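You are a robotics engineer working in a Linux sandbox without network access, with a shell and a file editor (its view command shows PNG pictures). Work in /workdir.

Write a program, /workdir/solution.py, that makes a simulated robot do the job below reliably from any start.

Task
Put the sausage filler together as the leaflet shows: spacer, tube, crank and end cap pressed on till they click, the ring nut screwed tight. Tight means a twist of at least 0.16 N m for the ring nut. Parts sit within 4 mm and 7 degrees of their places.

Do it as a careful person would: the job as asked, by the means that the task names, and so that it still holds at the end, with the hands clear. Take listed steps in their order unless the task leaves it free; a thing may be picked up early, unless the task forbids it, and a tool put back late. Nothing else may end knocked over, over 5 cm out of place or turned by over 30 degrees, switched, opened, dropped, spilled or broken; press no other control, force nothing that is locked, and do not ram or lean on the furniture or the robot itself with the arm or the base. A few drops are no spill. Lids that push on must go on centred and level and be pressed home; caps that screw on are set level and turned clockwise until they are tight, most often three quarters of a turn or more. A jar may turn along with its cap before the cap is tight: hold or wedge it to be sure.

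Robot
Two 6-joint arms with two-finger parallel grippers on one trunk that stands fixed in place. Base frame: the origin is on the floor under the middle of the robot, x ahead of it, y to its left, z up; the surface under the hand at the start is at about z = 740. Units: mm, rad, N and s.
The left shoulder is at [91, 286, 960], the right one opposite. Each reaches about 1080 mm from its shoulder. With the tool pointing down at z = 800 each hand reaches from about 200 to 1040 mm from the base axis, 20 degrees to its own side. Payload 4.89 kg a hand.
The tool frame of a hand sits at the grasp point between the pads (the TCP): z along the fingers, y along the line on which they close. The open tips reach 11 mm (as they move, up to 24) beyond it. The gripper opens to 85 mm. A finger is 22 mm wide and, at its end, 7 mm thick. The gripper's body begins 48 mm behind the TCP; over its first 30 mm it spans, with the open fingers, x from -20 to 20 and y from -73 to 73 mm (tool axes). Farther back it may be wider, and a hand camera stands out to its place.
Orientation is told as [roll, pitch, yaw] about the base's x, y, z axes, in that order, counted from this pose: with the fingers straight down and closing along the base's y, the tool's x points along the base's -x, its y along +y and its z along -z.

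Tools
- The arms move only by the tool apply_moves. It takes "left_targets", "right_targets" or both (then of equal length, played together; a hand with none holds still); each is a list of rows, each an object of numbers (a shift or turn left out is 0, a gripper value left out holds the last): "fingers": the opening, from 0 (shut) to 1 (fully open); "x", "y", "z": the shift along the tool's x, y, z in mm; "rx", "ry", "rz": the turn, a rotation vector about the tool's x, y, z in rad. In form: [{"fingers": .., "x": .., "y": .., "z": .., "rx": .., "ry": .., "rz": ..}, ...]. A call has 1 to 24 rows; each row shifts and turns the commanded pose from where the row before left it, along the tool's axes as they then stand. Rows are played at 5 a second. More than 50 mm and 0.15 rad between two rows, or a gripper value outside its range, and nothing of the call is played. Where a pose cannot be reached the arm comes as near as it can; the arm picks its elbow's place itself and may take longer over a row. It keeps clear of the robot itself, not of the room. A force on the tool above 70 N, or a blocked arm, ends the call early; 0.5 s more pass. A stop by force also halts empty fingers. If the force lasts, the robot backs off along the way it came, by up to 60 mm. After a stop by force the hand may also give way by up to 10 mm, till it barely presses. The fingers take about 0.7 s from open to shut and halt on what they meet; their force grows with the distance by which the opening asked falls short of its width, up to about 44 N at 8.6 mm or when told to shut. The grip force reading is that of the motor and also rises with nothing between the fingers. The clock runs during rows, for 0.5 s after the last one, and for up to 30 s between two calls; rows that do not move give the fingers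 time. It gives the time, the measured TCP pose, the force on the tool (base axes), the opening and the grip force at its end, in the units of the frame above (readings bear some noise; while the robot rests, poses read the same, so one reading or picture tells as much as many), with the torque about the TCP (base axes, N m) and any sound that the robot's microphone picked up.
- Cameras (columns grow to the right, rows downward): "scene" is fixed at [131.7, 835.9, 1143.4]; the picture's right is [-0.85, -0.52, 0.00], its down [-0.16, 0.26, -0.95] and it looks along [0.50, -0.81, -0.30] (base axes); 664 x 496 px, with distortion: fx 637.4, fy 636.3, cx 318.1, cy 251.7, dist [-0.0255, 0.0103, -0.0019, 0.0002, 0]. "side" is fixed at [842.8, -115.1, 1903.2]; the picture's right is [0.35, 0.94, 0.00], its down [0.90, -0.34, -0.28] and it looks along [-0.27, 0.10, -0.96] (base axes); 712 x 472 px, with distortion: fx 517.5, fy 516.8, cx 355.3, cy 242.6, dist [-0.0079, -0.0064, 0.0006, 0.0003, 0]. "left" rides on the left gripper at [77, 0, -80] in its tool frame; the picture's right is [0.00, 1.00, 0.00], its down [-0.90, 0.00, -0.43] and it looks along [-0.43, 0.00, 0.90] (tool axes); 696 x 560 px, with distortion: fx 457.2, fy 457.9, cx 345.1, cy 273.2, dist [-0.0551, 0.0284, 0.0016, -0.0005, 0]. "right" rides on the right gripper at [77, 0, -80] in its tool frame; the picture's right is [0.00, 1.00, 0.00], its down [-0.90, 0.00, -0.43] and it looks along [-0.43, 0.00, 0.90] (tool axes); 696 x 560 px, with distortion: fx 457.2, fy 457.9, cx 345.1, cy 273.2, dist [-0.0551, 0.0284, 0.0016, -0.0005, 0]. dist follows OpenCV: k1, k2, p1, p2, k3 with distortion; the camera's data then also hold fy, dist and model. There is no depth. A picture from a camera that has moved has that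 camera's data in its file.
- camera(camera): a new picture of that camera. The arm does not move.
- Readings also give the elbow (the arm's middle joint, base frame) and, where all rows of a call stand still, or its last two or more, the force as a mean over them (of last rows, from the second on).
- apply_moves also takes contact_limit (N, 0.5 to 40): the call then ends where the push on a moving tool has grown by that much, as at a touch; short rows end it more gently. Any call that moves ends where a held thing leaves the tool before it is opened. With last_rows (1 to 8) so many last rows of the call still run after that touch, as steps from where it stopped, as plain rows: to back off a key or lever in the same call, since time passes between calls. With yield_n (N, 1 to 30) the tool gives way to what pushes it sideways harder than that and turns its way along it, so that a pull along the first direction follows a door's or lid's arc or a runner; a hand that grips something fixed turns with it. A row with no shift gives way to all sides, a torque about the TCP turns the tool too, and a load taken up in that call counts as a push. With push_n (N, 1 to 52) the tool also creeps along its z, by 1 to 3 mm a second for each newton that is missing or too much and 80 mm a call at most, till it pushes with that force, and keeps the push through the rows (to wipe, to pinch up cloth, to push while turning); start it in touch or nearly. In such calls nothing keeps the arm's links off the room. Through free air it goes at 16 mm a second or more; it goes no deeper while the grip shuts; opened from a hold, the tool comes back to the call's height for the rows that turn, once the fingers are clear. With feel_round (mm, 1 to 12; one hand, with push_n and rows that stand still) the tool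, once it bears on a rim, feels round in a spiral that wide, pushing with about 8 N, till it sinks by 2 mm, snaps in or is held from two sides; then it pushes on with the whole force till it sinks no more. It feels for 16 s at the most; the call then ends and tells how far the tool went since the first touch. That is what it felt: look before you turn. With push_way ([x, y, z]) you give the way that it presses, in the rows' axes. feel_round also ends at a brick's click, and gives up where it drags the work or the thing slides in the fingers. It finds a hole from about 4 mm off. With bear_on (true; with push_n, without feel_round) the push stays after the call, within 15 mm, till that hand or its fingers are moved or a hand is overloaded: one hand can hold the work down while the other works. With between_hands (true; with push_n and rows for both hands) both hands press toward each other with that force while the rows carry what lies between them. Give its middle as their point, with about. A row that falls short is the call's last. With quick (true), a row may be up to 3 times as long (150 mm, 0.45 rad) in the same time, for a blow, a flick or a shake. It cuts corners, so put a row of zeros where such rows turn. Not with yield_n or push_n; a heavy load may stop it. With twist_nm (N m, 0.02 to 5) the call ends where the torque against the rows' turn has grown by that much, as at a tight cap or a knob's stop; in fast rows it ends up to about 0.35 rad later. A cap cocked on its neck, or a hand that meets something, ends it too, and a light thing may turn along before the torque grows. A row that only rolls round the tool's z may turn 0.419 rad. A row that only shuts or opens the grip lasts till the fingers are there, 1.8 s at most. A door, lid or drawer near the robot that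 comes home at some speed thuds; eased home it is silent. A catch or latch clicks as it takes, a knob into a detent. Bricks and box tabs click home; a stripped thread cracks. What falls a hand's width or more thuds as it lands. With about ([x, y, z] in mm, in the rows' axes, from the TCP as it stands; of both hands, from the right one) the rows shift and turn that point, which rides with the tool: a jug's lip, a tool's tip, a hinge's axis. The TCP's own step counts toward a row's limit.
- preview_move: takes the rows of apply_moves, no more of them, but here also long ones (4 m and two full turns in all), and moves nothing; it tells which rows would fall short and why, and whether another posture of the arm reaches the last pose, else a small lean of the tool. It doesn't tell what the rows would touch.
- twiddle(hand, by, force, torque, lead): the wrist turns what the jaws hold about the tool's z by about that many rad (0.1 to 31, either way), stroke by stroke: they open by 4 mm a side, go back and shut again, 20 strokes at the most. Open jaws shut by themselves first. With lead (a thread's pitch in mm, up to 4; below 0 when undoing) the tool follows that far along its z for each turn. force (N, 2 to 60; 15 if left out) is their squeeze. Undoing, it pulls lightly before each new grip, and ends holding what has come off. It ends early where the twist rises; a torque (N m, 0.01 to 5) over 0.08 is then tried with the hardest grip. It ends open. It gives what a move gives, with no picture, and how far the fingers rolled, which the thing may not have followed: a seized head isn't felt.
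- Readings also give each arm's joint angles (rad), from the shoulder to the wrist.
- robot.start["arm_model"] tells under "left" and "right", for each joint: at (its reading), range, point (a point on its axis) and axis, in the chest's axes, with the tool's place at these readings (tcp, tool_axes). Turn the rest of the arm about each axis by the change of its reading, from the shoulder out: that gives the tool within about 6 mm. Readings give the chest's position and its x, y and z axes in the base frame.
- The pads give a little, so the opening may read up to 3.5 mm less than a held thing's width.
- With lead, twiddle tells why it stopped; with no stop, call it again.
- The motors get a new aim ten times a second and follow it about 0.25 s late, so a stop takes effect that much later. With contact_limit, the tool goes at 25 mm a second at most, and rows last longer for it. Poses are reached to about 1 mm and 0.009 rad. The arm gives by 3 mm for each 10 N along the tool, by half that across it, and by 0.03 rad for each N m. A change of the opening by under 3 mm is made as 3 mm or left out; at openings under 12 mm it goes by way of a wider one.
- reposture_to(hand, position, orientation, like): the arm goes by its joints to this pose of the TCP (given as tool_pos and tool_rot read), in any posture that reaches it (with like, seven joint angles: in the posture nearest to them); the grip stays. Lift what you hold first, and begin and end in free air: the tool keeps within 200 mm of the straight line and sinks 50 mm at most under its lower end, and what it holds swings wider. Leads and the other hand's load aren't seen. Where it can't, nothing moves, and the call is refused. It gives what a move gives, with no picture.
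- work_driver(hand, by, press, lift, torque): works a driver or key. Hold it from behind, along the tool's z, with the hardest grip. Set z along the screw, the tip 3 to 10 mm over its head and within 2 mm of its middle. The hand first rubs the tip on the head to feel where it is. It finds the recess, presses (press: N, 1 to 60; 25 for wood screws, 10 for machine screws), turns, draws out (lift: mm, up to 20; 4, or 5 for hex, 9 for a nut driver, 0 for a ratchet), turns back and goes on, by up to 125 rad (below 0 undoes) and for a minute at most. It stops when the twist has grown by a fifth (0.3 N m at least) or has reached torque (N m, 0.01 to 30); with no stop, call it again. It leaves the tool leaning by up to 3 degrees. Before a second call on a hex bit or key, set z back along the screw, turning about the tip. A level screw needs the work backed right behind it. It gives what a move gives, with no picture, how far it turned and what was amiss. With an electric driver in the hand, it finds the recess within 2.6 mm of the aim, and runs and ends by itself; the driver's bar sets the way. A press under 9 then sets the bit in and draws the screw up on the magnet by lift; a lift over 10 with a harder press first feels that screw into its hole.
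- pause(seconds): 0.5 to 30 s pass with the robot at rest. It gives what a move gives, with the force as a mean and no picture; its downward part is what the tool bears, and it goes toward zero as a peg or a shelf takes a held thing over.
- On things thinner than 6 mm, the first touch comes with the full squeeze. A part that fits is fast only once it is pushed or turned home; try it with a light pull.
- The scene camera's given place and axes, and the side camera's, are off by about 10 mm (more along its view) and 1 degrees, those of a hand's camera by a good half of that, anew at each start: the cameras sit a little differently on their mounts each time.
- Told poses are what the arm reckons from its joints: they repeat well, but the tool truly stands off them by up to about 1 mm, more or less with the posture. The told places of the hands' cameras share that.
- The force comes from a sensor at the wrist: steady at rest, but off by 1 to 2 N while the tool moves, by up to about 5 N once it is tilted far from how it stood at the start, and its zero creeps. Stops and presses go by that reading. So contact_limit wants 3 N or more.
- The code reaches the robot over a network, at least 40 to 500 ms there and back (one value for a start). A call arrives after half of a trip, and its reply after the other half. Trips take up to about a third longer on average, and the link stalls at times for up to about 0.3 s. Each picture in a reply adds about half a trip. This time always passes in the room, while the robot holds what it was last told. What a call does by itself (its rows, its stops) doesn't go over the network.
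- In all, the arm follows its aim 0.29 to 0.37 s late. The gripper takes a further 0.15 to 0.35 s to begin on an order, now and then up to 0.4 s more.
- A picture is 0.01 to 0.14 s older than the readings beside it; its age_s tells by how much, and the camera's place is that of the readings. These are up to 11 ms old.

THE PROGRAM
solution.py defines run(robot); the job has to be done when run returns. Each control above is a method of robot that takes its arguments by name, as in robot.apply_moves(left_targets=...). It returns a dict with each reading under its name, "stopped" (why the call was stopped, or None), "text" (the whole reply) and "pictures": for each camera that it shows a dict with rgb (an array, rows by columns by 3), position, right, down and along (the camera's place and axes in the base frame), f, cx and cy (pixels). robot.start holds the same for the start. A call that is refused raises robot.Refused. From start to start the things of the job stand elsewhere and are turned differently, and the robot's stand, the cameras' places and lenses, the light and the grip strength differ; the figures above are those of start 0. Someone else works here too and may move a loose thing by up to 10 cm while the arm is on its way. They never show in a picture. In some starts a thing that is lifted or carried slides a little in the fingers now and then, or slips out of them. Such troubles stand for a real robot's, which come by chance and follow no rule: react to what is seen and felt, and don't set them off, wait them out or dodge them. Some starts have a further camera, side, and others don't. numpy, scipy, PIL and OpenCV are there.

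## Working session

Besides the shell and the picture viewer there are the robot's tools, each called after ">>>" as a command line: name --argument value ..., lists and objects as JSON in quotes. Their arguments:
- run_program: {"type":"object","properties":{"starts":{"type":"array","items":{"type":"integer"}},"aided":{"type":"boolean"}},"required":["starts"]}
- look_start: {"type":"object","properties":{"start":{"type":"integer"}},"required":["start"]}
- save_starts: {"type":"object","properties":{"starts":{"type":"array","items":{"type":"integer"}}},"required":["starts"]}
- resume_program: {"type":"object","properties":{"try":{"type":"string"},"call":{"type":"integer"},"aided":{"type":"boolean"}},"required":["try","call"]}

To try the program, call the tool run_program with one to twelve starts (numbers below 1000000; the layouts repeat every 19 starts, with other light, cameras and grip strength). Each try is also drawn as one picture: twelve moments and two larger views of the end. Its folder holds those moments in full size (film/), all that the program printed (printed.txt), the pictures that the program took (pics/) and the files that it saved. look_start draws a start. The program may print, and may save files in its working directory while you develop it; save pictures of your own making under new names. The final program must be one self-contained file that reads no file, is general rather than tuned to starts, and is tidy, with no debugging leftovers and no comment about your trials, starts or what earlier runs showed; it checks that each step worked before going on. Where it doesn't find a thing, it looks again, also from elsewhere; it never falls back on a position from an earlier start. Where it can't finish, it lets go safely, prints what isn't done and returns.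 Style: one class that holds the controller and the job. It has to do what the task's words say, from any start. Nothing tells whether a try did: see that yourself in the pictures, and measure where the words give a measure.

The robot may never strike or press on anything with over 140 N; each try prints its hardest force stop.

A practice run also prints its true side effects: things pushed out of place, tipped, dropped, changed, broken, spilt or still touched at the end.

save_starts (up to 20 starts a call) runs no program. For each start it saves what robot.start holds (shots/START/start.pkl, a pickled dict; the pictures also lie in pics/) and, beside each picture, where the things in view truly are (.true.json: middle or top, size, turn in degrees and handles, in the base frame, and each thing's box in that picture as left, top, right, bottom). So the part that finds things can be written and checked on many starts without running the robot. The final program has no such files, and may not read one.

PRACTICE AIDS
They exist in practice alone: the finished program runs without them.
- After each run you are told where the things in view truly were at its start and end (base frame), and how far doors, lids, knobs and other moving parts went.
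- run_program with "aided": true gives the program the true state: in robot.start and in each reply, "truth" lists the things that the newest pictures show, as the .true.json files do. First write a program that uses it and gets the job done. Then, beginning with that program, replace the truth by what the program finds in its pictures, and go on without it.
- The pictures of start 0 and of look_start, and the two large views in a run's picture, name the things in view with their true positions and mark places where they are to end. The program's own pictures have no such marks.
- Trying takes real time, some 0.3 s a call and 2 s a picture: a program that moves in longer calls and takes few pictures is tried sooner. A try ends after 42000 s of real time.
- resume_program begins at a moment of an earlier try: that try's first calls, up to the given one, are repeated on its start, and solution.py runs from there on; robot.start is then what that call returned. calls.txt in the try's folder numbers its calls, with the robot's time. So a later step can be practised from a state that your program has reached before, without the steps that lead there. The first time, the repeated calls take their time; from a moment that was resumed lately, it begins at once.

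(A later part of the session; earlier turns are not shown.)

```bash
cd /workdir && cat src/d_job.py | sed -n 1,420p
```

```text
# ---------------------------------------------------------------- the job

OTHER = {"left": "right", "right": "left"}
STILL = [np.zeros(6)] * 3
SEEN = 0.45    # the share of a thing's edges that must show for it to count as seen
NUDGES = ((0, 0), (1.3, 0), (-1.3, 0), (0, 1.3), (0, -1.3), (1.8, 1.8), (-1.8, 1.8), (-1.8, -1.8), (1.8, -1.8))


class Trouble(Exception):
    """Something went wrong that may be mended by looking and trying again."""


class FillerJob:
    def __init__(self, robot):
        self.robot = robot
        self.reply = robot.start
        self.places = {"table": shift(z=TABLE), "unseen": shift(z=TABLE), "leaflet": shift(830, 0, TABLE)}
        self.loads = {}                             # what each hand carries; such a part has no place
        self.fitted = []                            # the parts that are on the filler
        self.astray = set()                         # the parts that have to be searched for again
        self.clicked = False                        # whether a click was heard in this try
        self.catches = 0                            # clicks less pops, since the part was brought to the filler
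        self.surveys = 0
        self.zero = dict.fromkeys(SIDES, np.zeros(3))
        self.mounts = dict.fromkeys(SIDES, SAME)    # where each hand camera is, seen from where it is told to be
        self.lenses = {hand: make_view(robot.start["pictures"][hand], SAME, []) for hand in SIDES}
        self.aims = {hand: self.lenses[hand].told @ inv(CAMERA) for hand in SIDES}
        self.bias = {hand: self.aims[hand][:3, 3] - robot.start[hand + "_tool_pos"] for hand in SIDES}

    # ------------------------------------------------------------ moving

    def tool(self, hand):
        axes = Rotation.from_euler("xyz", self.reply[hand + "_tool_rot"]).as_matrix()
        return pose(self.reply[hand + "_tool_pos"] + self.bias[hand], axes) @ DOWN

    def width(self, hand):
        return self.reply[hand + "_gripper_width"]

    def force(self, hand):
        """The force on a hand since it was last zeroed."""
        return np.array(self.reply.get(hand + "_mean force") or self.reply[hand + "_wrist_force"]) - self.zero[hand]

    def play(self, steps, opening=None, **options):
        """Plays a list of steps for each hand, and keeps track of where the hands are told to be."""
        rows = {hand + "_targets": [dict(zip(("x", "y", "z", "rx", "ry", "rz"), map(float, step)))
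                                    for step in steps[hand]] for hand in steps}
        for hand in steps if opening is not None else ():
            rows[hand + "_targets"][0]["fingers"] = min(opening / 85, 1.0)
        self.reply = self.robot.apply_moves(**rows, **options)
        heard = str(self.reply.get("heard"))
        self.clicked |= "snap" in heard
        self.catches += heard.count("snap") - heard.count("pop")
        for hand in steps:
            for step in steps[hand]:
                self.aims[hand] = self.aims[hand] @ twist(step)
            miss = untwist(inv(self.aims[hand]) @ self.tool(hand))
            lost = self.reply["stopped"] or "push_n" in options or length(miss[:3]) > 2 or length(miss[3:]) > 0.02
            self.aims[hand] = self.aims[hand] @ twist(miss * (1.0 if lost else 0.3))
        for hand, load in list(self.loads.items()):
            if self.width(hand) < 0.4 * load.grip.width:
                del self.loads[hand]
                self.astray.add(load.name)
                raise Trouble(f"the {load.name} has slipped out of the fingers")
        return self.reply["stopped"]

    def fingers(self, hand, opening):
        self.play({hand: STILL[:1]}, opening)

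    def move(self, hand, waypoints, opening=None, stride=45.0, swing=0.14, then=(), **options):
        """Goes through the waypoints in straight lines. Tells whether a limit among the options ended the move."""
        poses = [self.aims[hand], *along_path(self.aims[hand], waypoints, stride, swing)]
        steps = [untwist(inv(a) @ b) for a, b in zip(poses, poses[1:])] + list(then)
        for first in range(len(steps) % -24, len(steps), 24):
            stopped = self.play({hand: steps[max(first, 0):first + 24]}, None if first > 0 else opening, **options)
            if stopped and "left the tool" in stopped:
                self.play({hand: STILL})
                here = min(range(len(poses)), key=lambda i: length(untwist(inv(poses[i]) @ self.tool(hand))))
                return self.move(hand, poses[here + 1:] or poses[-1:], None, stride, swing, then, **options)
            if stopped and not options:
                raise Trouble(f"the {hand} arm was stopped ({stopped})")
            if stopped:
                return True
        return False

    def settle(self, hand, goal):
        """Goes gently to a pose, and takes the force there as zero."""
        self.move(hand, [goal], stride=15, then=STILL)
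        self.zero[hand] = self.zero[hand] + self.force(hand)

    def feel(self, hand, step, stride=2.0, force=6):
        """Shifts the hand slowly by a step, or till it touches something. Tells whether it did."""
        return self.move(hand, [shift(*step) @ self.aims[hand]], stride=stride, contact_limit=force)

    def back_off(self, hand, step):
        self.move(hand, [shift(*step) @ self.tool(hand)], stride=15)

    def bear(self, pushes):
        """Shifts the hands' aims by as much as their arms give, so that each pushes with the force asked of it."""
        steps = {}
        for hand, push in pushes.items():
            lacking = (push + self.force(hand)) @ self.tool(hand)[:3, :3]
            steps[hand] = [np.r_[GIVE * lacking / 3, 0, 0, 0]] * 3 + STILL
        self.play(steps)
        self.aims.update({hand: self.tool(hand) for hand in pushes})

    def relax(self, *hands):
        for _ in range(4):
            if max(length(self.force(hand)) for hand in hands) < 3:
                break
            self.bear(dict.fromkeys(hands, np.zeros(3)))

    # ------------------------------------------------------------ keeping clear

    def things(self, *skip):
        return [(THINGS[name], T) for name, T in self.places.items() if name not in skip]

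    def balls(self, hand, poses, opening, load=None):
        """Balls that fill the hand, its load and its wrist at each pose, and the arm's margins there."""
        own = hand_balls(opening)
        if load:
            cloud = moved(load.pose, PARTS[load.name].cloud[::3])
            own = np.vstack([own, np.c_[cloud, np.ones(len(cloud))]])
        margins, wrist = posture(hand, poses)
        return np.concatenate([[np.c_[moved(T, own[:, :3]), own[:, 3]] for T in poses], wrist], 1), margins

    def strain(self, hand, poses, opening, skip=(), load=None, room=1.5, slack=0.0):
        """For each tool pose, how cramped it is for the arm and the hand; infinite where it can't be taken."""
        balls, margins = self.balls(hand, poses, opening, load)
        flat = balls.reshape(-1, 4)
        gaps = np.full(len(flat), 70.0)
        other = OTHER[hand]
        for ball in self.balls(other, [self.tool(other)], self.width(other))[0][0]:
            if ball[3] > 5:
                gaps = np.minimum(gaps, length(flat[:, :3] - ball[:3]) - ball[3] - flat[:, 3] - 3)
        for thing, T in self.things(*skip):
            local = moved(inv(T), flat[:, :3])
            near = length(local - thing.middle) - flat[:, 3] < thing.radius + 70
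            for solid in thing.bulk:
                gaps[near] = np.minimum(gaps[near], distance_to(solid, local[near]) - flat[near, 3])
        gaps = gaps.reshape(len(poses), -1)
        cost = np.exp(-margins).sum(1) + 0.3 * np.exp(-gaps / (room + 0.2 * balls[..., 3])).sum(1)
        return np.where((margins.min(1) > -0.2 * slack) & (gaps.min(1) > -slack), cost, np.inf)

    def route(self, hand, goal, opening):
        """The waypoints of the least cramped way to a pose, or None. If need be, the wrist unwinds on the way."""
        start = self.tool(hand)
        for unwindings in ([(), (0,)], itertools.product((-60, 60), repeat=2)):
            routes = []
            for yaws, top in itertools.product(unwindings, np.arange(min(start[2, 3], goal[2, 3], 1120), 1130, 40)):
                up, over = (shift(z=max(top - T[2, 3], 0)) @ T for T in (start, goal))
                x, y, z = (up[:3, 3] + over[:3, 3]) / 2
                for ahead in {x, min(x, 580)} if yaws else {x}:
                    waypoints = [up, *(shift(ahead, y, z) @ turn(EZ, yaw) @ DOWN for yaw in yaws), over, goal]
                    poses = along_path(start, waypoints, 25, 0.2)
                    cost = self.strain(hand, poses, opening, load=self.loads.get(hand), room=5, slack=1.5)
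                    routes.append((np.sum(cost + 0.3), waypoints))
            cost, waypoints = min(routes, key=lambda route: route[0])
            if cost < np.inf:
                return waypoints
        return None

    def travel(self, hand, goal, opening=None):
        waypoints = self.route(hand, goal, max(self.width(hand), opening or 0))
        if waypoints is None:
            raise Trouble(f"the {hand} hand has no free way")
        self.move(hand, waypoints, opening)

    def park(self, hand):
        goal = shift(500, 400 * SIDES[hand], 1020) @ DOWN
        if length(untwist(inv(goal) @ self.tool(hand))) < 3:
            return
        if self.route(hand, goal, self.width(hand)) is None:
            self.feel(hand, 50 * unit(EZ - self.tool(hand)[:3, 2]), 4.5, 15)
        self.travel(hand, goal)

    # ------------------------------------------------------------ looking

    def look(self, hand):
        picture = self.robot.camera(camera=hand)["pictures"][hand]
        screens = [(hand_shape(self.width(side)), self.tool(side)) for side in SIDES]
        return make_view(picture, self.mounts[hand], screens)

    def survey(self, hand):
        """Pictures of the hand's side of the table; no two surveys in a row are taken from the same places."""
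        self.surveys += 1
        aside = np.array([(0, 0, 0), (-40, 50, -30), (10, -50, -20)])[(self.surveys - 1) // 2 % 3]
        self.park(OTHER[hand])
        views = []
        for x, y in ((520, 450), (770, 450), (650, 310), (770, 170), (520, 170)):
            self.travel(hand, shift(*(aside + (x, y * SIDES[hand], 1090))) @ DOWN, None if hand in self.loads else 85)
            views.append(self.look(hand))
        return views

    def floor(self, place):
        """The height of the table or the tray under a place."""
        return TABLE + TRAY_FLOOR * any(np.all(np.abs(moved(inv(self.places[name]), place)[:2]) < (163, 133))
                                        for name in TRAYS if name in self.places)

    def cradle(self, name):
        tray, place = CRADLED[name]
        return self.places[tray] @ place

    def crowded(self, name, T):
        """Whether a thing at pose T would run into any other."""
        cloud = moved(T, THINGS[name].cloud)
        return any(distance_to(solid, moved(inv(at), cloud)).min() < -0.5 for other, at in self.things(name, *ROOM)
                   for solid in other.bulk if length(at[:3, 3] - T[:3, 3]) < 300)

    def rested(self, name, T):
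        """The pose T, made exact if the thing is plainly on one of its rests."""
        thing = THINGS[name]
        middle, roll = moved(T, thing.middle), SAME if thing.period else turn(EZ, -heading(T[2]))
        rest = min((rest @ roll for rest in thing.rests), key=lambda rest: angle(rest[2, :3], T[2, :3]))
        floor = TABLE if name in TRAYS else self.floor(middle)
        if name in CRADLED and length(moved(self.cradle(name), thing.middle) - middle) < 10:
            rest, floor = shift(*-moved(self.cradle(name), thing.middle)[:2]) @ self.cradle(name) @ roll, 0
        exact = shift(*middle[:2], floor) @ turn(EZ, heading((T @ inv(rest))[:, 0])) @ rest
        near = angle(rest[2, :3], T[2, :3]) < 6 and length(moved(exact, thing.middle) - middle) < 5
        return exact if name in TRAYS or near and not (floor and self.crowded(name, exact)) else T

    def fit_on_table(self, name, guess, views, spread):
        """Fits a thing to those three of the views that show it best."""
        thing, screens = THINGS[name], self.things(name, *ROOM)
        middle = moved(guess, thing.middle)
        views = sorted(views, key=lambda view: len(edges(thing, guess, view, screens, 6.0)[0])
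                       / length(view.eye[:3, 3] - middle))[-3:]
        found = fit(thing, guess, views, shift(*middle), spread, screens)
        return changed(found, pose=self.rested(name, found.pose))

    def spot(self, name, views, corners, rests):
        """The poses between two corners of the table at which the views may show a thing, the likeliest first."""
        thing = THINGS[name]
        known = self.things(name, *ROOM, *(self.fitted if name in self.fitted else ()))
        chart = make_chart(views, *np.sort(corners, 0), known)
        tries = sorted((each for rest in rests for each in search(chart, thing, rest)), key=lambda each: -each[1])
        middles = np.array([moved(T, thing.middle) for T, _ in tries])
        worth = [score - 0.02 * np.sum(length(middles[:i] - middles[i]) < 30) for i, (_, score) in enumerate(tries)]
        spread, fits = (4, 4, 4, 1, 1, 2) if thing.radius > 100 else (3, 3, 2.5, 4, 4, 5), []
        for i in np.argsort(worth)[::-1][:3 + len(rests)][:18]:
            if worth[i] > max(worth) - 0.1 or len(rests) > 3:
                rise = 0 if name in TRAYS else self.floor(middles[i]) - TABLE
                fits.append(self.fit_on_table(name, shift(z=rise) @ tries[i][0], views, spread))
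        best = max(fits, key=lambda found: found.share).pose
        pivot = shift(*moved(best, thing.middle))
        for yaw in (0,) if thing.radius > 100 else (-6, 0, 6):
            fits.append(self.fit_on_table(name, pivot @ turn(EZ, yaw) @ inv(pivot) @ best, views, spread))
        return sorted(fits, key=lambda found: -found.share)

    def half(self, hand, name):
        """Two corners of the hand's side of the table."""
        near, far = (480, 1040) if name in TRAYS else self.bench()[0] + np.array([-195, 200])
        return (near, -160 * SIDES[hand]), (far, 680 * SIDES[hand])

    def find_laid_out(self, name, hand, views):
        """The pose of a thing that lies as it was laid out, or None."""
        if name in CRADLED:
            found = self.fit_on_table(name, self.cradle(name), views, (2, 2, 0.5, 0.5, 0.5, 2))
        else:
            found = self.spot(name, views, self.half(hand, name), THINGS[name].laid_out)[0]
        return found.pose if found.share > SEEN - 0.1 * (name in CRADLED) else None

    def find_tumbled(self, name, hand, views):
        """The pose of a part that may lie in any way, or None. The likeliest places get a close look."""
        def likelihood(found):
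            as_laid_out = any(abs(rest[2, 2] - found.pose[2, 2]) < 0.1 for rest in part.laid_out)
            return found.share + 0.03 * as_laid_out

        part, tried, fits = PARTS[name], [], []
        for tray in (tray for tray in TRAYS if TRAYS[tray].hand == hand):
            self.places[tray] = self.fit_on_table(tray, self.places[tray], views, (4, 4, 1, 0.3, 0.3, 1.5)).pose
        roughs = self.spot(name, views, self.half(hand, name), tumbles(part, 45 if part.period else 22.5))
        if name in CRADLED:
            roughs.append(self.fit_on_table(name, self.cradle(name), views, (3, 3, 1, 2, 2, 2)))
        for rough in sorted(roughs, key=likelihood, reverse=True):
            middle = moved(rough.pose, part.middle)
            if len(tried) == 3 or rough.share < 0.3 or any(found.share > SEEN + 0.15 for found in fits):
                break
            if all(length(middle - other) > 30 for other in tried):
                tried.append(middle)
                close = self.imagine(name, rough.pose, lambda: self.look_round(hand, middle, 4, 0.85))
                if len(close) > 1:
                    fits += self.spot(name, close, middle[:2] + [(-35, -35), (35, 35)], tumbles(part, 15))
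                    fits.append(self.fit_on_table(name, rough.pose, close, (3, 3, 3, 4, 4, 4)))
        return max((found for found in fits if found.share > SEEN), key=likelihood, default=Data(pose=None)).pose

    def find(self, name, known=None):
        """Finds a thing in the known surveys, or else in new ones."""
        first = THINGS[name].hand or "left"
        for hand in (first, first, OTHER[first])[:3 if name in PARTS else 2]:
            views = known[hand] if known else self.survey(hand)
            for view in views:
                view.eye = view.told @ self.mounts[hand]
            T = (self.find_laid_out if known or name in (*TRAYS, "stand") else self.find_tumbled)(name, hand, views)
            known = None
            if T is not None:
                break
        else:
            raise Trouble(f"the {name} is nowhere to be seen")
        if name == "stand" and name in self.places:
            T = T @ turn(EZ, 180 * (T[:, 0] @ self.places[name][:, 0] < 0))
            self.shift_filler(T @ inv(self.places[name]))
        self.places[name] = T
        self.astray.discard(name)

    def bench(self):
        """The point on the table midway between the trays."""
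        return np.mean([self.places[name][:3, 3] for name in TRAYS], 0)

    def look_round(self, hand, point, count, scale=1.0):
        """Up to so many pictures of a point from different sides."""
        views = []
        for bearing, dip, distance in ((0, 60, 270), (60, 50, 260), (100, 70, 240), (0, 85, 230), (-60, 50, 260),
                                       (-100, 70, 240), (25, 42, 300), (-25, 72, 330), (45, 65, 260), (-45, 40, 280)):
            eye = shift(*point) @ turn(EZ, bearing) @ turn(EY, dip) @ frame(EX, EZ) @ shift(z=-scale * distance)
            goal = eye @ inv(CAMERA)
            waypoints = len(views) < count and self.strain(hand, [goal], 85)[0] < 5 and self.route(hand, goal, 85)
            if waypoints:
                self.move(hand, waypoints, 85)
                views.append(self.look(hand))
        return views

    def calibrate(self, hand):
        """Finds how the hand's camera sits on its mount, and where the stand is and which way its label faces."""
        self.park(OTHER[hand])
        stand, views = PARTS["stand"], self.look_round(hand, (*self.places["stand"][:2, 3], TABLE + 50), 6)
        mount, T, agreeing = find_mount(stand, self.places["stand"], views, self.mounts[hand])
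        if agreeing < max(3, len(views) - 1):
            self.astray.add("stand")
            raise Trouble(f"the {hand} camera can't make out the stand")
        self.mounts[hand] = mount
        self.places["stand"] = max((T, T @ turn(EZ, 180)), key=lambda T: lettering(stand, T, LABEL, views))

    def take_stock(self):
        views = {hand: self.survey(hand) for hand in SIDES}
        for name in (*TRAYS, "stand"):
            self.find(name, views)
        self.places["leaflet"] = shift(max(self.places[name][0, 3] for name in TRAYS) + 205, 0, TABLE)
        for hand in ("right", "left"):
            self.calibrate(hand)
        for name in (*TRAYS, *CRADLED, "hopper", "spacer", "ring nut", "thrust collar", "end cap", "pusher", "tube",
                     "crank"):
            self.find(name, views)
        del self.places["unseen"]

    def peek(self, hand, like, name, point, aside=False):
        """Takes a close picture of a point of a part, with the tool turned like the given pose or well aside of it."""
        swings = [(axis, degrees) for axis in (EX, EY, EX + EY, EX - EY) for degrees in (-50, -35, 35, 50)]
        load, opening = self.loads.get(hand), self.width(hand) if hand in self.loads else 85
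        around = moved(self.places[name], PARTS[name].cloud)
        around = around[np.argsort(length(around - point))[:150:3]]
        screens = self.things(name, *ROOM)
        goals, costs = [], []
        for (axis, degrees), distance in itertools.product(swings if aside else [(EX, 0)], (180, 220, 270)):
            eye = pose(point, (like @ CAMERA)[:3, :3]) @ turn(axis, degrees) @ shift(z=-distance)
            goals.append(eye @ inv(CAMERA))
            blockers = [(PARTS[load.name], goals[-1] @ load.pose)] if load else []
            seen = in_sight(changed(self.lenses[hand], eye=eye), around, screens + blockers).mean()
            costs.append(3 * (1 - seen) + distance / 200 - abs(degrees) / 40 + 2 * max(eye[2, 2] + 0.5, 0))
        costs = costs + self.strain(hand, goals, opening, load=load, room=6)
        for i in np.argsort(costs)[:3]:
            waypoints = costs[i] < np.inf and self.route(hand, goals[i], opening)
            if waypoints:
                self.move(hand, waypoints, None if load else 85)
                return [self.look(hand)]
        return []

    def sight_part(self, name, views):
        """Fits a part that lies about to close views of it."""
        found = self.fit_on_table(name, self.places[name], views, (3, 3, 1.5, 3, 3, 4))
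        if found.least < SEEN - 0.1 or found.share < SEEN:
            self.astray.add(name)
            raise Trouble(f"the {name} is not where it was")
        self.places[name] = found.pose

    def shift_filler(self, change):
        for name in self.fitted:
            self.places[name] = change @ self.places[name]

    def sight_filler(self, views, base):
        """Fits the stand, or the barrel with what is fast on it, and moves all fitted parts along with it."""
        names = [name for name in self.fitted if name == base or base == "barrel" and PARTS[name].clicks]
        before = self.places[base]
        thing = joined([(PARTS[name], inv(before) @ self.places[name]) for name in names])
        found = fit(thing, before, views, before, (3, 3, 1, 0.5, 0.5, 2), self.things(*names, *ROOM))
        if found.share < SEEN:
            self.astray.add("stand")
            raise Trouble(f"the {base} is not where it was")
        self.shift_filler(found.pose @ inv(before))

    def sight_load(self, hand, views):
        """Finds how the part sits in the fingers. From then on it hides from the views what is behind it."""
        load, tool = self.loads[hand], views[-1].told @ inv(CAMERA)
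        part = PARTS[load.name]
        pivot = pose(moved(tool @ load.pose, load.grip.point), tool[:3, :3])
        rolls = range(-15, 16, 5) if load.name == "crank" else (0,)
        found = max((fit(part, tool @ load.pose @ turn(EZ, roll), views[-1:], pivot, (1, 0.7, 1, 1.5, 3, 1.5))
                     for roll in rolls), key=lambda result: result.share)
        for sag in (0, -12, 12, -24, 24) if found.share < SEEN + 0.15 else ():
            guess = pivot @ turn(EY, sag) @ inv(pivot) @ tool @ load.pose
            slid = fit(part, guess, views[-1:], pivot, (4, 0.7, 4, 2, 6, 2))
            found = slid if slid.share > found.share + 0.05 else found
        if found.share < SEEN - 0.1:
            raise Trouble(f"the {load.name} has shifted in the fingers")
        load.pose = inv(tool) @ found.pose
        for view in views:
            view.screens.append((part, view.told @ inv(CAMERA) @ load.pose))

    # ------------------------------------------------------------ taking and leaving

    def grip_strains(self, hand, name, T, grips):
        """How cramped each of the grips is for a part at pose T, on the way in and as the fingers shut."""
        costs = np.full(len(grips), np.inf)
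        downward = [i for i, g in enumerate(grips) if T[2] @ g.tool[:, 2] < -0.3]
        for width, opening in {(grips[i].width, grips[i].opening) for i in downward}:
            some = [i for i in downward if (grips[i].width, grips[i].opening) == (width, opening)]
            poses = [T @ grips[i].tool @ shift(z=-back) for back in (0, 20, 70) for i in some]
            costs[some] = self.imagine(name, T, lambda: self.strain(hand, poses, opening)).reshape(3, -1).sum(0)
            costs[some] += 0.2 * self.strain(hand, poses[:len(some)], width, [name], slack=1)
        return costs
```

```bash
cd /workdir && sed -n 420,870p src/d_job.py
```

```text
    def take(self, hand, name, chosen):
        """Looks at a part from two sides on the way to it, grips it and lifts it."""
        T = self.places[name]
        views = self.peek(hand, T @ chosen.tool, name, moved(T, PARTS[name].middle), aside=True)
        if views:
            self.sight_part(name, views)
        self.travel(hand, self.places[name] @ chosen.tool @ shift(z=-50), 85)
        self.sight_part(name, [*views, self.look(hand)])
        goal = self.places[name] @ chosen.tool
        self.move(hand, [goal @ shift(z=-40)], chosen.opening, then=STILL)
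        short = 0
        if self.move(hand, [goal], stride=4.5, contact_limit=7):
            short = (inv(self.tool(hand)) @ goal)[2, 3] + 1
            goal = goal @ shift(z=-short)
            self.move(hand, [goal])
        if short < 5:
            self.fingers(hand, 0)
        if abs(self.width(hand) - chosen.width) > min(4.5, 0.7 * chosen.width):
            self.fingers(hand, chosen.opening)
            self.move(hand, [goal @ shift(z=-50)], stride=15)
            self.astray.add(name)
            raise Trouble(f"the fingers did not get round the {name}")
        T = self.places.pop(name)
        self.loads[hand] = Data(name=name, grip=chosen, pose=inv(goal) @ T, home=T, offers=0)
        self.move(hand, [shift(z=12 if name == "stand" else 45) @ goal], stride=12)

    def release(self, hand):
        load = self.loads.pop(hand)
        self.places[load.name] = self.tool(hand) @ load.pose
        self.fingers(hand, load.grip.opening)
        self.move(hand, [self.tool(hand) @ shift(z=-45)], stride=20)

    def set_down(self, hand, T):
        """Carries the load to a pose on the table or a tray, and leaves it there."""
        name, goal = self.loads[hand].name, T @ inv(self.loads[hand].pose)
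        height = 12 if name == "stand" else 35
        self.travel(hand, shift(z=height) @ goal)
        self.settle(hand, shift(z=height) @ goal)
        if not self.feel(hand, (6 - height) * EZ, 4.5):
            self.feel(hand, -13 * EZ, 1.5, 4)
        self.release(hand)
        self.places[name] = T

    def put_back(self, which=lambda load: True):
        """Puts what the hands still hold back where they took it."""
        for hand, load in list(self.loads.items()):
            if which(load):
                self.set_down(hand, load.home)

    def free_spots(self, name):
        """A few places on and beside a part's tray that are far from all other things."""
        centre = next(self.places[tray][:2, 3] for tray in TRAYS if TRAYS[tray].hand == PARTS[name].hand)
        grid = centre + np.stack(np.meshgrid(np.arange(-130, 131, 20), np.arange(-200, 201, 20), indexing="ij"), -1)
        taken = np.vstack([moved(T, thing.cloud)[:, :2] for thing, T in self.things(name, *ROOM)])
        room = np.minimum(cKDTree(taken).query(grid)[0], 100) - 0.05 * length(grid - (650, centre[1]))
        return [grid[i, j] for i, j in peaks(room, 5, 2)]

    def fetch_strains(self, name, T):
        part = PARTS[name]
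        costs = self.grip_strains(part.hand, name, T, part.grips)
        return costs + self.grip_strains(part.hand, name, self.seat(name), part.grips) if part.period else costs

    def awkwardness(self, name, T):
        """How much it takes to get a part from pose T into one of its grips; some 200 for each time it is laid anew."""
        part = PARTS[name]
        cost = self.fetch_strains(name, T).min()
        if cost == np.inf:
            detours = [200 * (1 + handle.rank) for handle in part.handles]
            cost = np.min(self.grip_strains(part.hand, name, T, part.handles) + detours)
        return min(cost, 2000)

    def imagine(self, name, T, cost):
        """What the cost would be if a part were at another pose."""
        places, self.places = self.places, {**self.places, name: T}
        try:
            return cost()
        finally:
            self.places = places

    def layings(self, hand, name, hindrance):
        """The ways for a hand to lay a part down on a free spot: each a cost, a handle and the part's new pose."""
        part, kinds = PARTS[name], {}
        now = self.grip_strains(hand, name, self.places[name], part.handles)
        for i in np.argsort(now)[:np.sum(now < np.inf)]:
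            kinds.setdefault(part.handles[i].level.tobytes(), (now[i], part.handles[i]))
        levelled = [changed(handle, tool=handle.level) for _, handle in kinds.values()]
        for spot, rest, yaw in itertools.product(self.free_spots(name), part.rests, range(0, 360, 30)):
            T = shift(*spot, self.floor((*spot, 0))) @ turn(EZ, yaw) @ rest
            costs = self.grip_strains(hand, name, shift(z=1) @ T, levelled)
            if np.any(costs < np.inf) and not self.crowded(name, shift(z=1) @ T):
                later = self.awkwardness(name, T) + self.imagine(name, T, hindrance)
                for cost, (first, handle) in zip(costs, kinds.values()):
                    yield first + cost + later, handle, T @ handle.level @ inv(handle.tool)

    def lay_anew(self, name, hindrance=lambda: 0):
        """Lays a part down where it hinders little, if possible so that it can then be taken as it must."""
        for hand in (PARTS[name].hand, OTHER[PARTS[name].hand]):
            self.park(OTHER[hand])
            cost, handle, T = min(self.layings(hand, name, hindrance), key=lambda way: way[0], default=(np.inf, 0, 0))
            if cost < np.inf:
                self.take(hand, name, handle)
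                self.set_down(hand, T)
                return
        raise Trouble(f"there is no way to take the {name}")

    def make_room(self, cost, keep=None):
        """If a move is very costly only for a loose part in its way, lays that part aside. Tells whether it did."""
        now = min(cost(), 2000)
        loose = [name for name in PARTS if name in self.places and name not in (*self.fitted, *CRADLED, keep)]
        costs = {name: self.imagine(name, SAME, cost) for name in loose if now > 200}
        if not costs or min(costs.values()) > now - 150:
            return False
        self.lay_anew(min(costs, key=costs.get), cost)
        return True

    def fetch(self, name):
        part = PARTS[name]
        for _ in range(5):
            self.park(OTHER[part.hand])
            costs = self.fetch_strains(name, self.places[name])
            if costs.min() < np.inf:
                return self.take(part.hand, name, part.grips[np.argmin(costs)])
            if not self.make_room(lambda: self.awkwardness(name, self.places[name]), name):
                self.lay_anew(name)
        raise Trouble(f"the {name} can't be taken as it has to be")

    # ------------------------------------------------------------ putting on

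    def seat(self, name):
        if name in ("barrel", "lock pin"):
            return self.places["stand"] @ ON_STAND @ PARTS[name].seat
        return self.places["barrel"] @ PARTS[name].seat

    def way(self, name):
        return -self.seat(name)[:3, 2]

    def gap(self, name):
        """How far a part is from its seat."""
        hand = PARTS[name].hand
        T = self.places[name] if name in self.places else self.tool(hand) @ self.loads[hand].pose
        return (inv(self.seat(name)) @ T)[2, 3]

    def offer(self, name):
        """Brings the held part in line with its seat, a little short of it."""
        part = PARTS[name]
        hand, load = part.hand, self.loads[part.hand]

        def tool_at(gap, roll):
            return self.seat(name) @ turn(EZ, roll) @ shift(z=gap) @ inv(load.pose)

        load.offers += 1
        rolls = (0,) if part.period else range(0, 360, 10)
        costs = sum(self.strain(hand, [tool_at(gap, roll) for roll in rolls], load.grip.width, slack=2)
                    for gap in (part.stop + 3, part.entry + 30))
        roll = rolls[np.argmin(costs)]
        base = "stand" if name in ("barrel", "lock pin") else "barrel"
        mouth = moved(self.seat(name), (0, 0, part.entry if name == "auger" else min(part.entry, 25)))
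        views = [view for aside in (True, False) for view in self.peek(hand, tool_at(0, roll), base, mouth, aside)]
        if not views:
            raise Trouble(f"the {hand} hand has no free way to the {base}")
        self.sight_load(hand, views)
        self.sight_filler(views, base)
        self.travel(hand, tool_at(part.entry + 20, roll))
        self.settle(hand, tool_at(part.entry + 5, roll))

    def slide(self, name):
        """Slides the held part on with a light push, and feels round for the opening wherever it catches."""
        part, way, caught = PARTS[name], self.way(name), np.inf
        while True:
            self.feel(part.hand, (self.gap(name) - (part.stop or -4)) * way)
            gap = self.gap(name)
            if gap < part.stop + (9 if name == "ring nut" else 3.5):
                return
            if gap < caught - 2:
                self.relax(part.hand)
                caught, centre, nudges = gap, self.tool(part.hand), list(NUDGES)
            if not nudges:
                self.back_off(part.hand, (gap - part.entry - 20) * way)
                raise Trouble(f"the {name} does not go on")
            self.move(part.hand, [shift(*(self.seat(name)[:3, :3] @ (*nudges.pop(0), 2.5))) @ centre], stride=2)

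    def touch(self, hand, name, depth):
        """Pushes lightly on the face of a part with the fingertips, till it stands firm. Tells how far it went."""
        pads, T = PARTS[name].shoves, self.places[name]
        way = T[:3, :3] @ pads[0].way

        def tool_at(pad, far):
            return shift(*(far * way)) @ T @ pad.tool

        costs = sum(self.strain(hand, [tool_at(pad, far) for pad in pads], pads[0].width, [name], slack=2)
                    for far in (-12, depth))
        pad = pads[np.argmin(costs)]
        self.travel(hand, tool_at(pad, -15) @ shift(z=-40))
        self.fingers(hand, pad.width)
        self.move(hand, [tool_at(pad, -15)])
        self.settle(hand, tool_at(pad, -6))
        for _ in range(6):
            if not self.move(hand, [tool_at(pad, depth + 8)], stride=2, contact_limit=6):
                self.back_off(hand, -(depth + 25) * way)
                raise Trouble(f"the {name} is not there to be pushed")
            went = (self.tool(hand) - tool_at(pad, 0))[:3, 3] @ way
            if went > depth - 3 or length(self.force(hand)) > 10:
                break
        return went

    def shove(self, name):
        """Pushes a part that is some way in as far as it goes easily."""
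        self.places[name] = self.seat(name) @ shift(z=self.gap(name))
        self.places[name] = self.places[name] @ shift(z=-self.touch(PARTS[name].hand, name, self.gap(name)))

    def squeeze(self, name):
        """Presses a part on harder and harder till it clicks, while the other hand backs the filler."""
        hand, way = PARTS[name].hand, self.way(name)
        self.touch(OTHER[hand], "barrel", 0)
        for push in (14, 22, 30, 37, 44, 50, 55, 58, 58):
            if not self.clicked:
                self.bear({hand: push * way, OTHER[hand]: -0.85 * push * way})
        self.relax(*SIDES)
        self.back_off(OTHER[hand], 25 * way)

    def astride(self, x, z, lean=0):
        """The tool pose with the shut fingers over the barrel's rear: their tips z above its axis, from x backward."""
        return self.places["barrel"] @ grip(lean, 0, 0, (11, 0), at=shift(x, 0, z))[0].tool

    def draw_auger(self):
        """Pinches the auger's tip and draws it back as far as it goes. Tells where the face of the crank's hub is."""
        self.travel("left", self.astride(84, 70))
        self.fingers("left", 13)
        self.settle("left", self.astride(84, -6))
        self.feel("left", 20 * self.way("crank"), 1.5, 5)
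        face = (inv(self.places["barrel"]) @ self.tool("left"))[0, 3] - 11
        self.settle("left", self.astride(face + 1.5, -6))
        self.fingers("left", 0)
        self.feel("left", -6 * self.way("crank"), 1, 5)
        self.fingers("left", 16)
        self.move("left", [self.astride(face + 5.5, 16)], stride=10)
        return face

    def hold_auger(self, x, radius, lean=0):
        """Bears down on the auger or on what sits on it, so that friction holds it. Tells how far its axis sinks."""
        self.fingers("left", 0)
        self.settle("left", self.astride(x, radius + 11, lean))
        self.feel("left", -18 * EZ, 1.5)
        self.play({"left": STILL}, push_n=50, bear_on=True, push_way=(-self.tool("left")[2, :3]).tolist())
        return (self.astride(x, radius, lean) - self.tool("left"))[2, 3]

    def press_held(self, way):
        """Pushes with the right hand till it clicks, then takes both hands off the filler. The strokes grow harder,
        and each is short, because the held auger creeps under a lasting push."""
        start = shift(*(-4 * way)) @ self.tool("right")
        step = np.r_[way @ start[:3, :3], 0, 0, 0]
        for limit, beyond in ((16, 0), (24, 0), (32, 0), (40, 0), (40, 4)):
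            if not self.clicked:
                self.move("right", [start], then=3 * STILL)
                stroke = [2 * step] * (5 + limit // 4) + [beyond * step, -10 * step, -10 * step]
                self.play({"right": stroke}, contact_limit=limit, last_rows=3)
        self.back_off("right", -70 * way)
        self.relax("left")
        self.back_off("left", 60 * EZ)

    def press_crank(self):
        """The crank clicks onto the auger, which has play along its axis and has to be held at its rear stop."""
        def behind(x, z):
            at = self.places["barrel"] @ shift(z=z) @ at_rear(x)
            return grip(20, 0, 17, CORNER, at=at)[0].tool @ turn(EZ, 180)

        self.make_room(lambda: self.strain("right", [behind(x, -6.5) for x in (150, 110, 76)], 17, self.fitted).sum())
        self.park("right")
        low = -2.5 - self.hold_auger(self.draw_auger() + 5.5, 3)
        self.travel("right", behind(150, low))
        self.fingers("right", 17)
        self.settle("right", behind(100, low))
        self.feel("right", 34 * self.way("crank"), 1.5, 5)
        self.press_held(self.way("crank"))

    def press_cap(self):
        """The push on the cap would drive the auger out of the crank's catch, unless the auger is held."""
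        self.park("right")
        self.travel("left", self.astride(46.5, 50, 13))
        sunk = self.hold_auger(46.5, 12.7, 13)
        self.places["end cap"] = shift(z=-1.6 * sunk) @ self.seat("end cap") @ shift(z=sunk)
        self.touch("right", "end cap", 0)
        self.press_held(self.way("end cap"))

    def screw(self):
        """Turns the nut clockwise, stroke by stroke, till it stands a twist of half a newton metre."""
        hand, seat = "left", self.seat("ring nut")
        load, gap = self.loads[hand], self.gap("ring nut")
        top = heading(seat[2, :2]) - heading(-inv(load.pose)[:3, 2])

        def tool_at(roll, deeper=0.0):
            return seat @ turn(EZ, top + roll) @ shift(z=gap - deeper) @ inv(load.pose)

        def rolled():
            return (heading((inv(seat) @ self.tool(hand) @ load.pose)[:, 0]) - top + 180) % 360 - 180

        def resistance():
            lever = (self.tool(hand) - seat)[:3, 3] / 1000
            return (self.reply["left_torque"] + np.cross(lever, self.force(hand))) @ seat[:3, 2]

        stiff, idle = False, 0.0
        for _ in range(16):
            first = rolled()
            for roll in first - np.arange(2, 28, 2) if stiff else ():
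                self.move(hand, [tool_at(roll)], then=STILL)
                if resistance() - idle > 0.5:
                    self.move(hand, [tool_at(roll + 6)], then=STILL)
                    return
            for last in (20, -20, -60):
                rolls = np.arange(rolled() - 4, last - 2, -4)
                stroke = [tool_at(roll, 1 + PITCH * (first - roll) / 360) for roll in rolls]
                stiff = bool(stroke) and self.move(hand, stroke, twist_nm=0.5)
                if stiff:
                    break
            gap = max(gap - PITCH * (first - rolled()) / 360, 0)
            self.fingers(hand, load.grip.opening)
            self.move(hand, [tool_at(roll) for roll in np.linspace(rolled(), 52, 16)], then=STILL)
            idle = resistance()
            self.fingers(hand, 0)
        raise Trouble("the ring nut does not get tight")

    def regrip(self, name):
        """Takes hold of a part that is on the filler, from above."""
        part, T = PARTS[name], self.seat(name) @ shift(z=self.gap(name))
        hold = min(part.grips, key=lambda each: T[2] @ each.tool[:, 2])
        self.travel(part.hand, T @ hold.tool @ shift(z=-50), hold.opening)
        if self.move(part.hand, [T @ hold.tool], stride=4.5, contact_limit=7):
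            raise Trouble(f"the fingers did not get round the {name}")
        self.fingers(part.hand, 0)
        self.loads[part.hand] = Data(name=name, grip=hold, pose=inv(hold.tool))
        del self.places[name]

    # ------------------------------------------------------------ the steps

    def set_stand(self):
        """Turns the stand to face the robot, and brings it where both arms can work at it."""
        ys = [self.places[name][1, 3] for name in TRAYS]
        goal = shift(max(self.bench()[0] - 120, 660), np.clip(0, ys[1] + 250, ys[0] - 250), TABLE) @ turn(EZ, -90)
        grips = PARTS["stand"].grips
        path = along_path(self.places["stand"], [goal], 100, 0.3)
        costs = {hand: sum(self.grip_strains(hand, "stand", T, grips) for T in (self.places["stand"], goal))
                 + [np.exp(-posture(hand, path @ each.tool)[0].min()) for each in grips] for hand in SIDES}
        hand = min(SIDES, key=lambda side: costs[side].min())
        if costs[hand].min() == np.inf:
            raise Trouble("there is no way to take the stand")
        self.park(OTHER[hand])
        self.take(hand, "stand", grips[np.argmin(costs[hand])])
        self.set_down(hand, goal)
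        for side in (hand, OTHER[hand]):
            self.calibrate(side)
        if angle(self.places["stand"][:3, 0], goal[:3, 0]) > 8 or length(self.places["stand"][:, 3] - goal[:, 3]) > 20:
            raise Trouble("the stand is not as it should be")
        self.fitted.append("stand")

    def confirm(self, name):
        """Looks whether a part is on the filler where it was left. If it isn't, it has to be searched for."""
        part, T = PARTS[name], self.places[name]
        middle, screens = moved(T, part.middle), self.things(name, *ROOM)
        like = min((T @ each.tool for each in part.grips), key=lambda tool: tool[2, 2] + 0.2 * tool[0, 0])
        for aside in (False, True):
            views = self.peek(part.hand, like, name, middle, aside)
            if views and fit(part, T, views, shift(*middle), (3, 3, 2, 2, 2, 2), screens).share > SEEN - 0.1:
                return
        if views:
            self.fitted.remove(name)
            self.astray.add(name)
            del self.places[name]
        raise Trouble(f"the {name} is not to be seen on the filler")

    def bring(self, name):
        """Takes a part, and slides it on as far as it goes easily."""
        hand = PARTS[name].hand
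        self.park(OTHER[hand])
        if hand not in self.loads:
            self.fetch(name)
        self.catches = 0
        self.offer(name)
        self.slide(name)

    def put_on(self, name):
        part, self.clicked = PARTS[name], False
        if name in self.fitted:
            for hand in SIDES:
                self.park(hand)
            if name not in ("auger", "ring nut"):
                self.confirm(name)
            if name == "ring nut":
                self.regrip(name)
        else:
            self.bring(name)
        if part.hand in self.loads:
            try:
                if name == "tube":
                    self.squeeze(name)
                if name == "ring nut":
                    self.screw()
            finally:
                if part.hand in self.loads:
                    self.fitted = [*dict.fromkeys([*self.fitted, name])]
                    self.release(part.hand)
        loose = part.clicks and self.catches < 1
        if loose and name == "crank":
            self.press_crank()
        elif loose and name == "end cap":
            self.press_cap()
        elif loose or part.stop:
            self.shove(name)
            if loose:
                self.squeeze(name)
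            self.back_off(part.hand, -25 * self.way(name))
        if part.clicks and self.catches < 1:
            raise Trouble(f"the {name} has not clicked")
        if part.stop and self.gap(name) > 3:
            raise Trouble(f"the {name} is not quite in")
        self.places[name] = self.seat(name)
        if part.hand == "right" and not part.clicks:
            self.confirm(name)

    def persist(self, step, *arguments):
        """Tries a step up to six times, and searches anew for what has gone astray. Tells whether it worked."""
        for _ in range(6):
            try:
                self.put_back(lambda load: load.offers == 0 or load.offers > 1 and load.name not in CRADLED)
                for name in [name for name in PARTS if name in self.astray]:
                    self.find(name)
                step(*arguments)
                return True
            except (Trouble, self.robot.Refused) as trouble:
                print(f"Trouble: {trouble}.")
        return False

    def run(self):
        names = list(PARTS)
        done = self.persist(self.take_stock) and self.persist(self.set_stand)
        while done and len(names) > 1:
            names.pop(0)
            done = self.persist(self.put_on, names[0])
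        self.astray.clear()
        self.persist(self.put_back)
        for hand in SIDES:
            self.persist(self.park, hand)
        print("The filler is put together." if done else f"Not done: {', '.join(names)}.")


def run(robot):
    FillerJob(robot).run()
```

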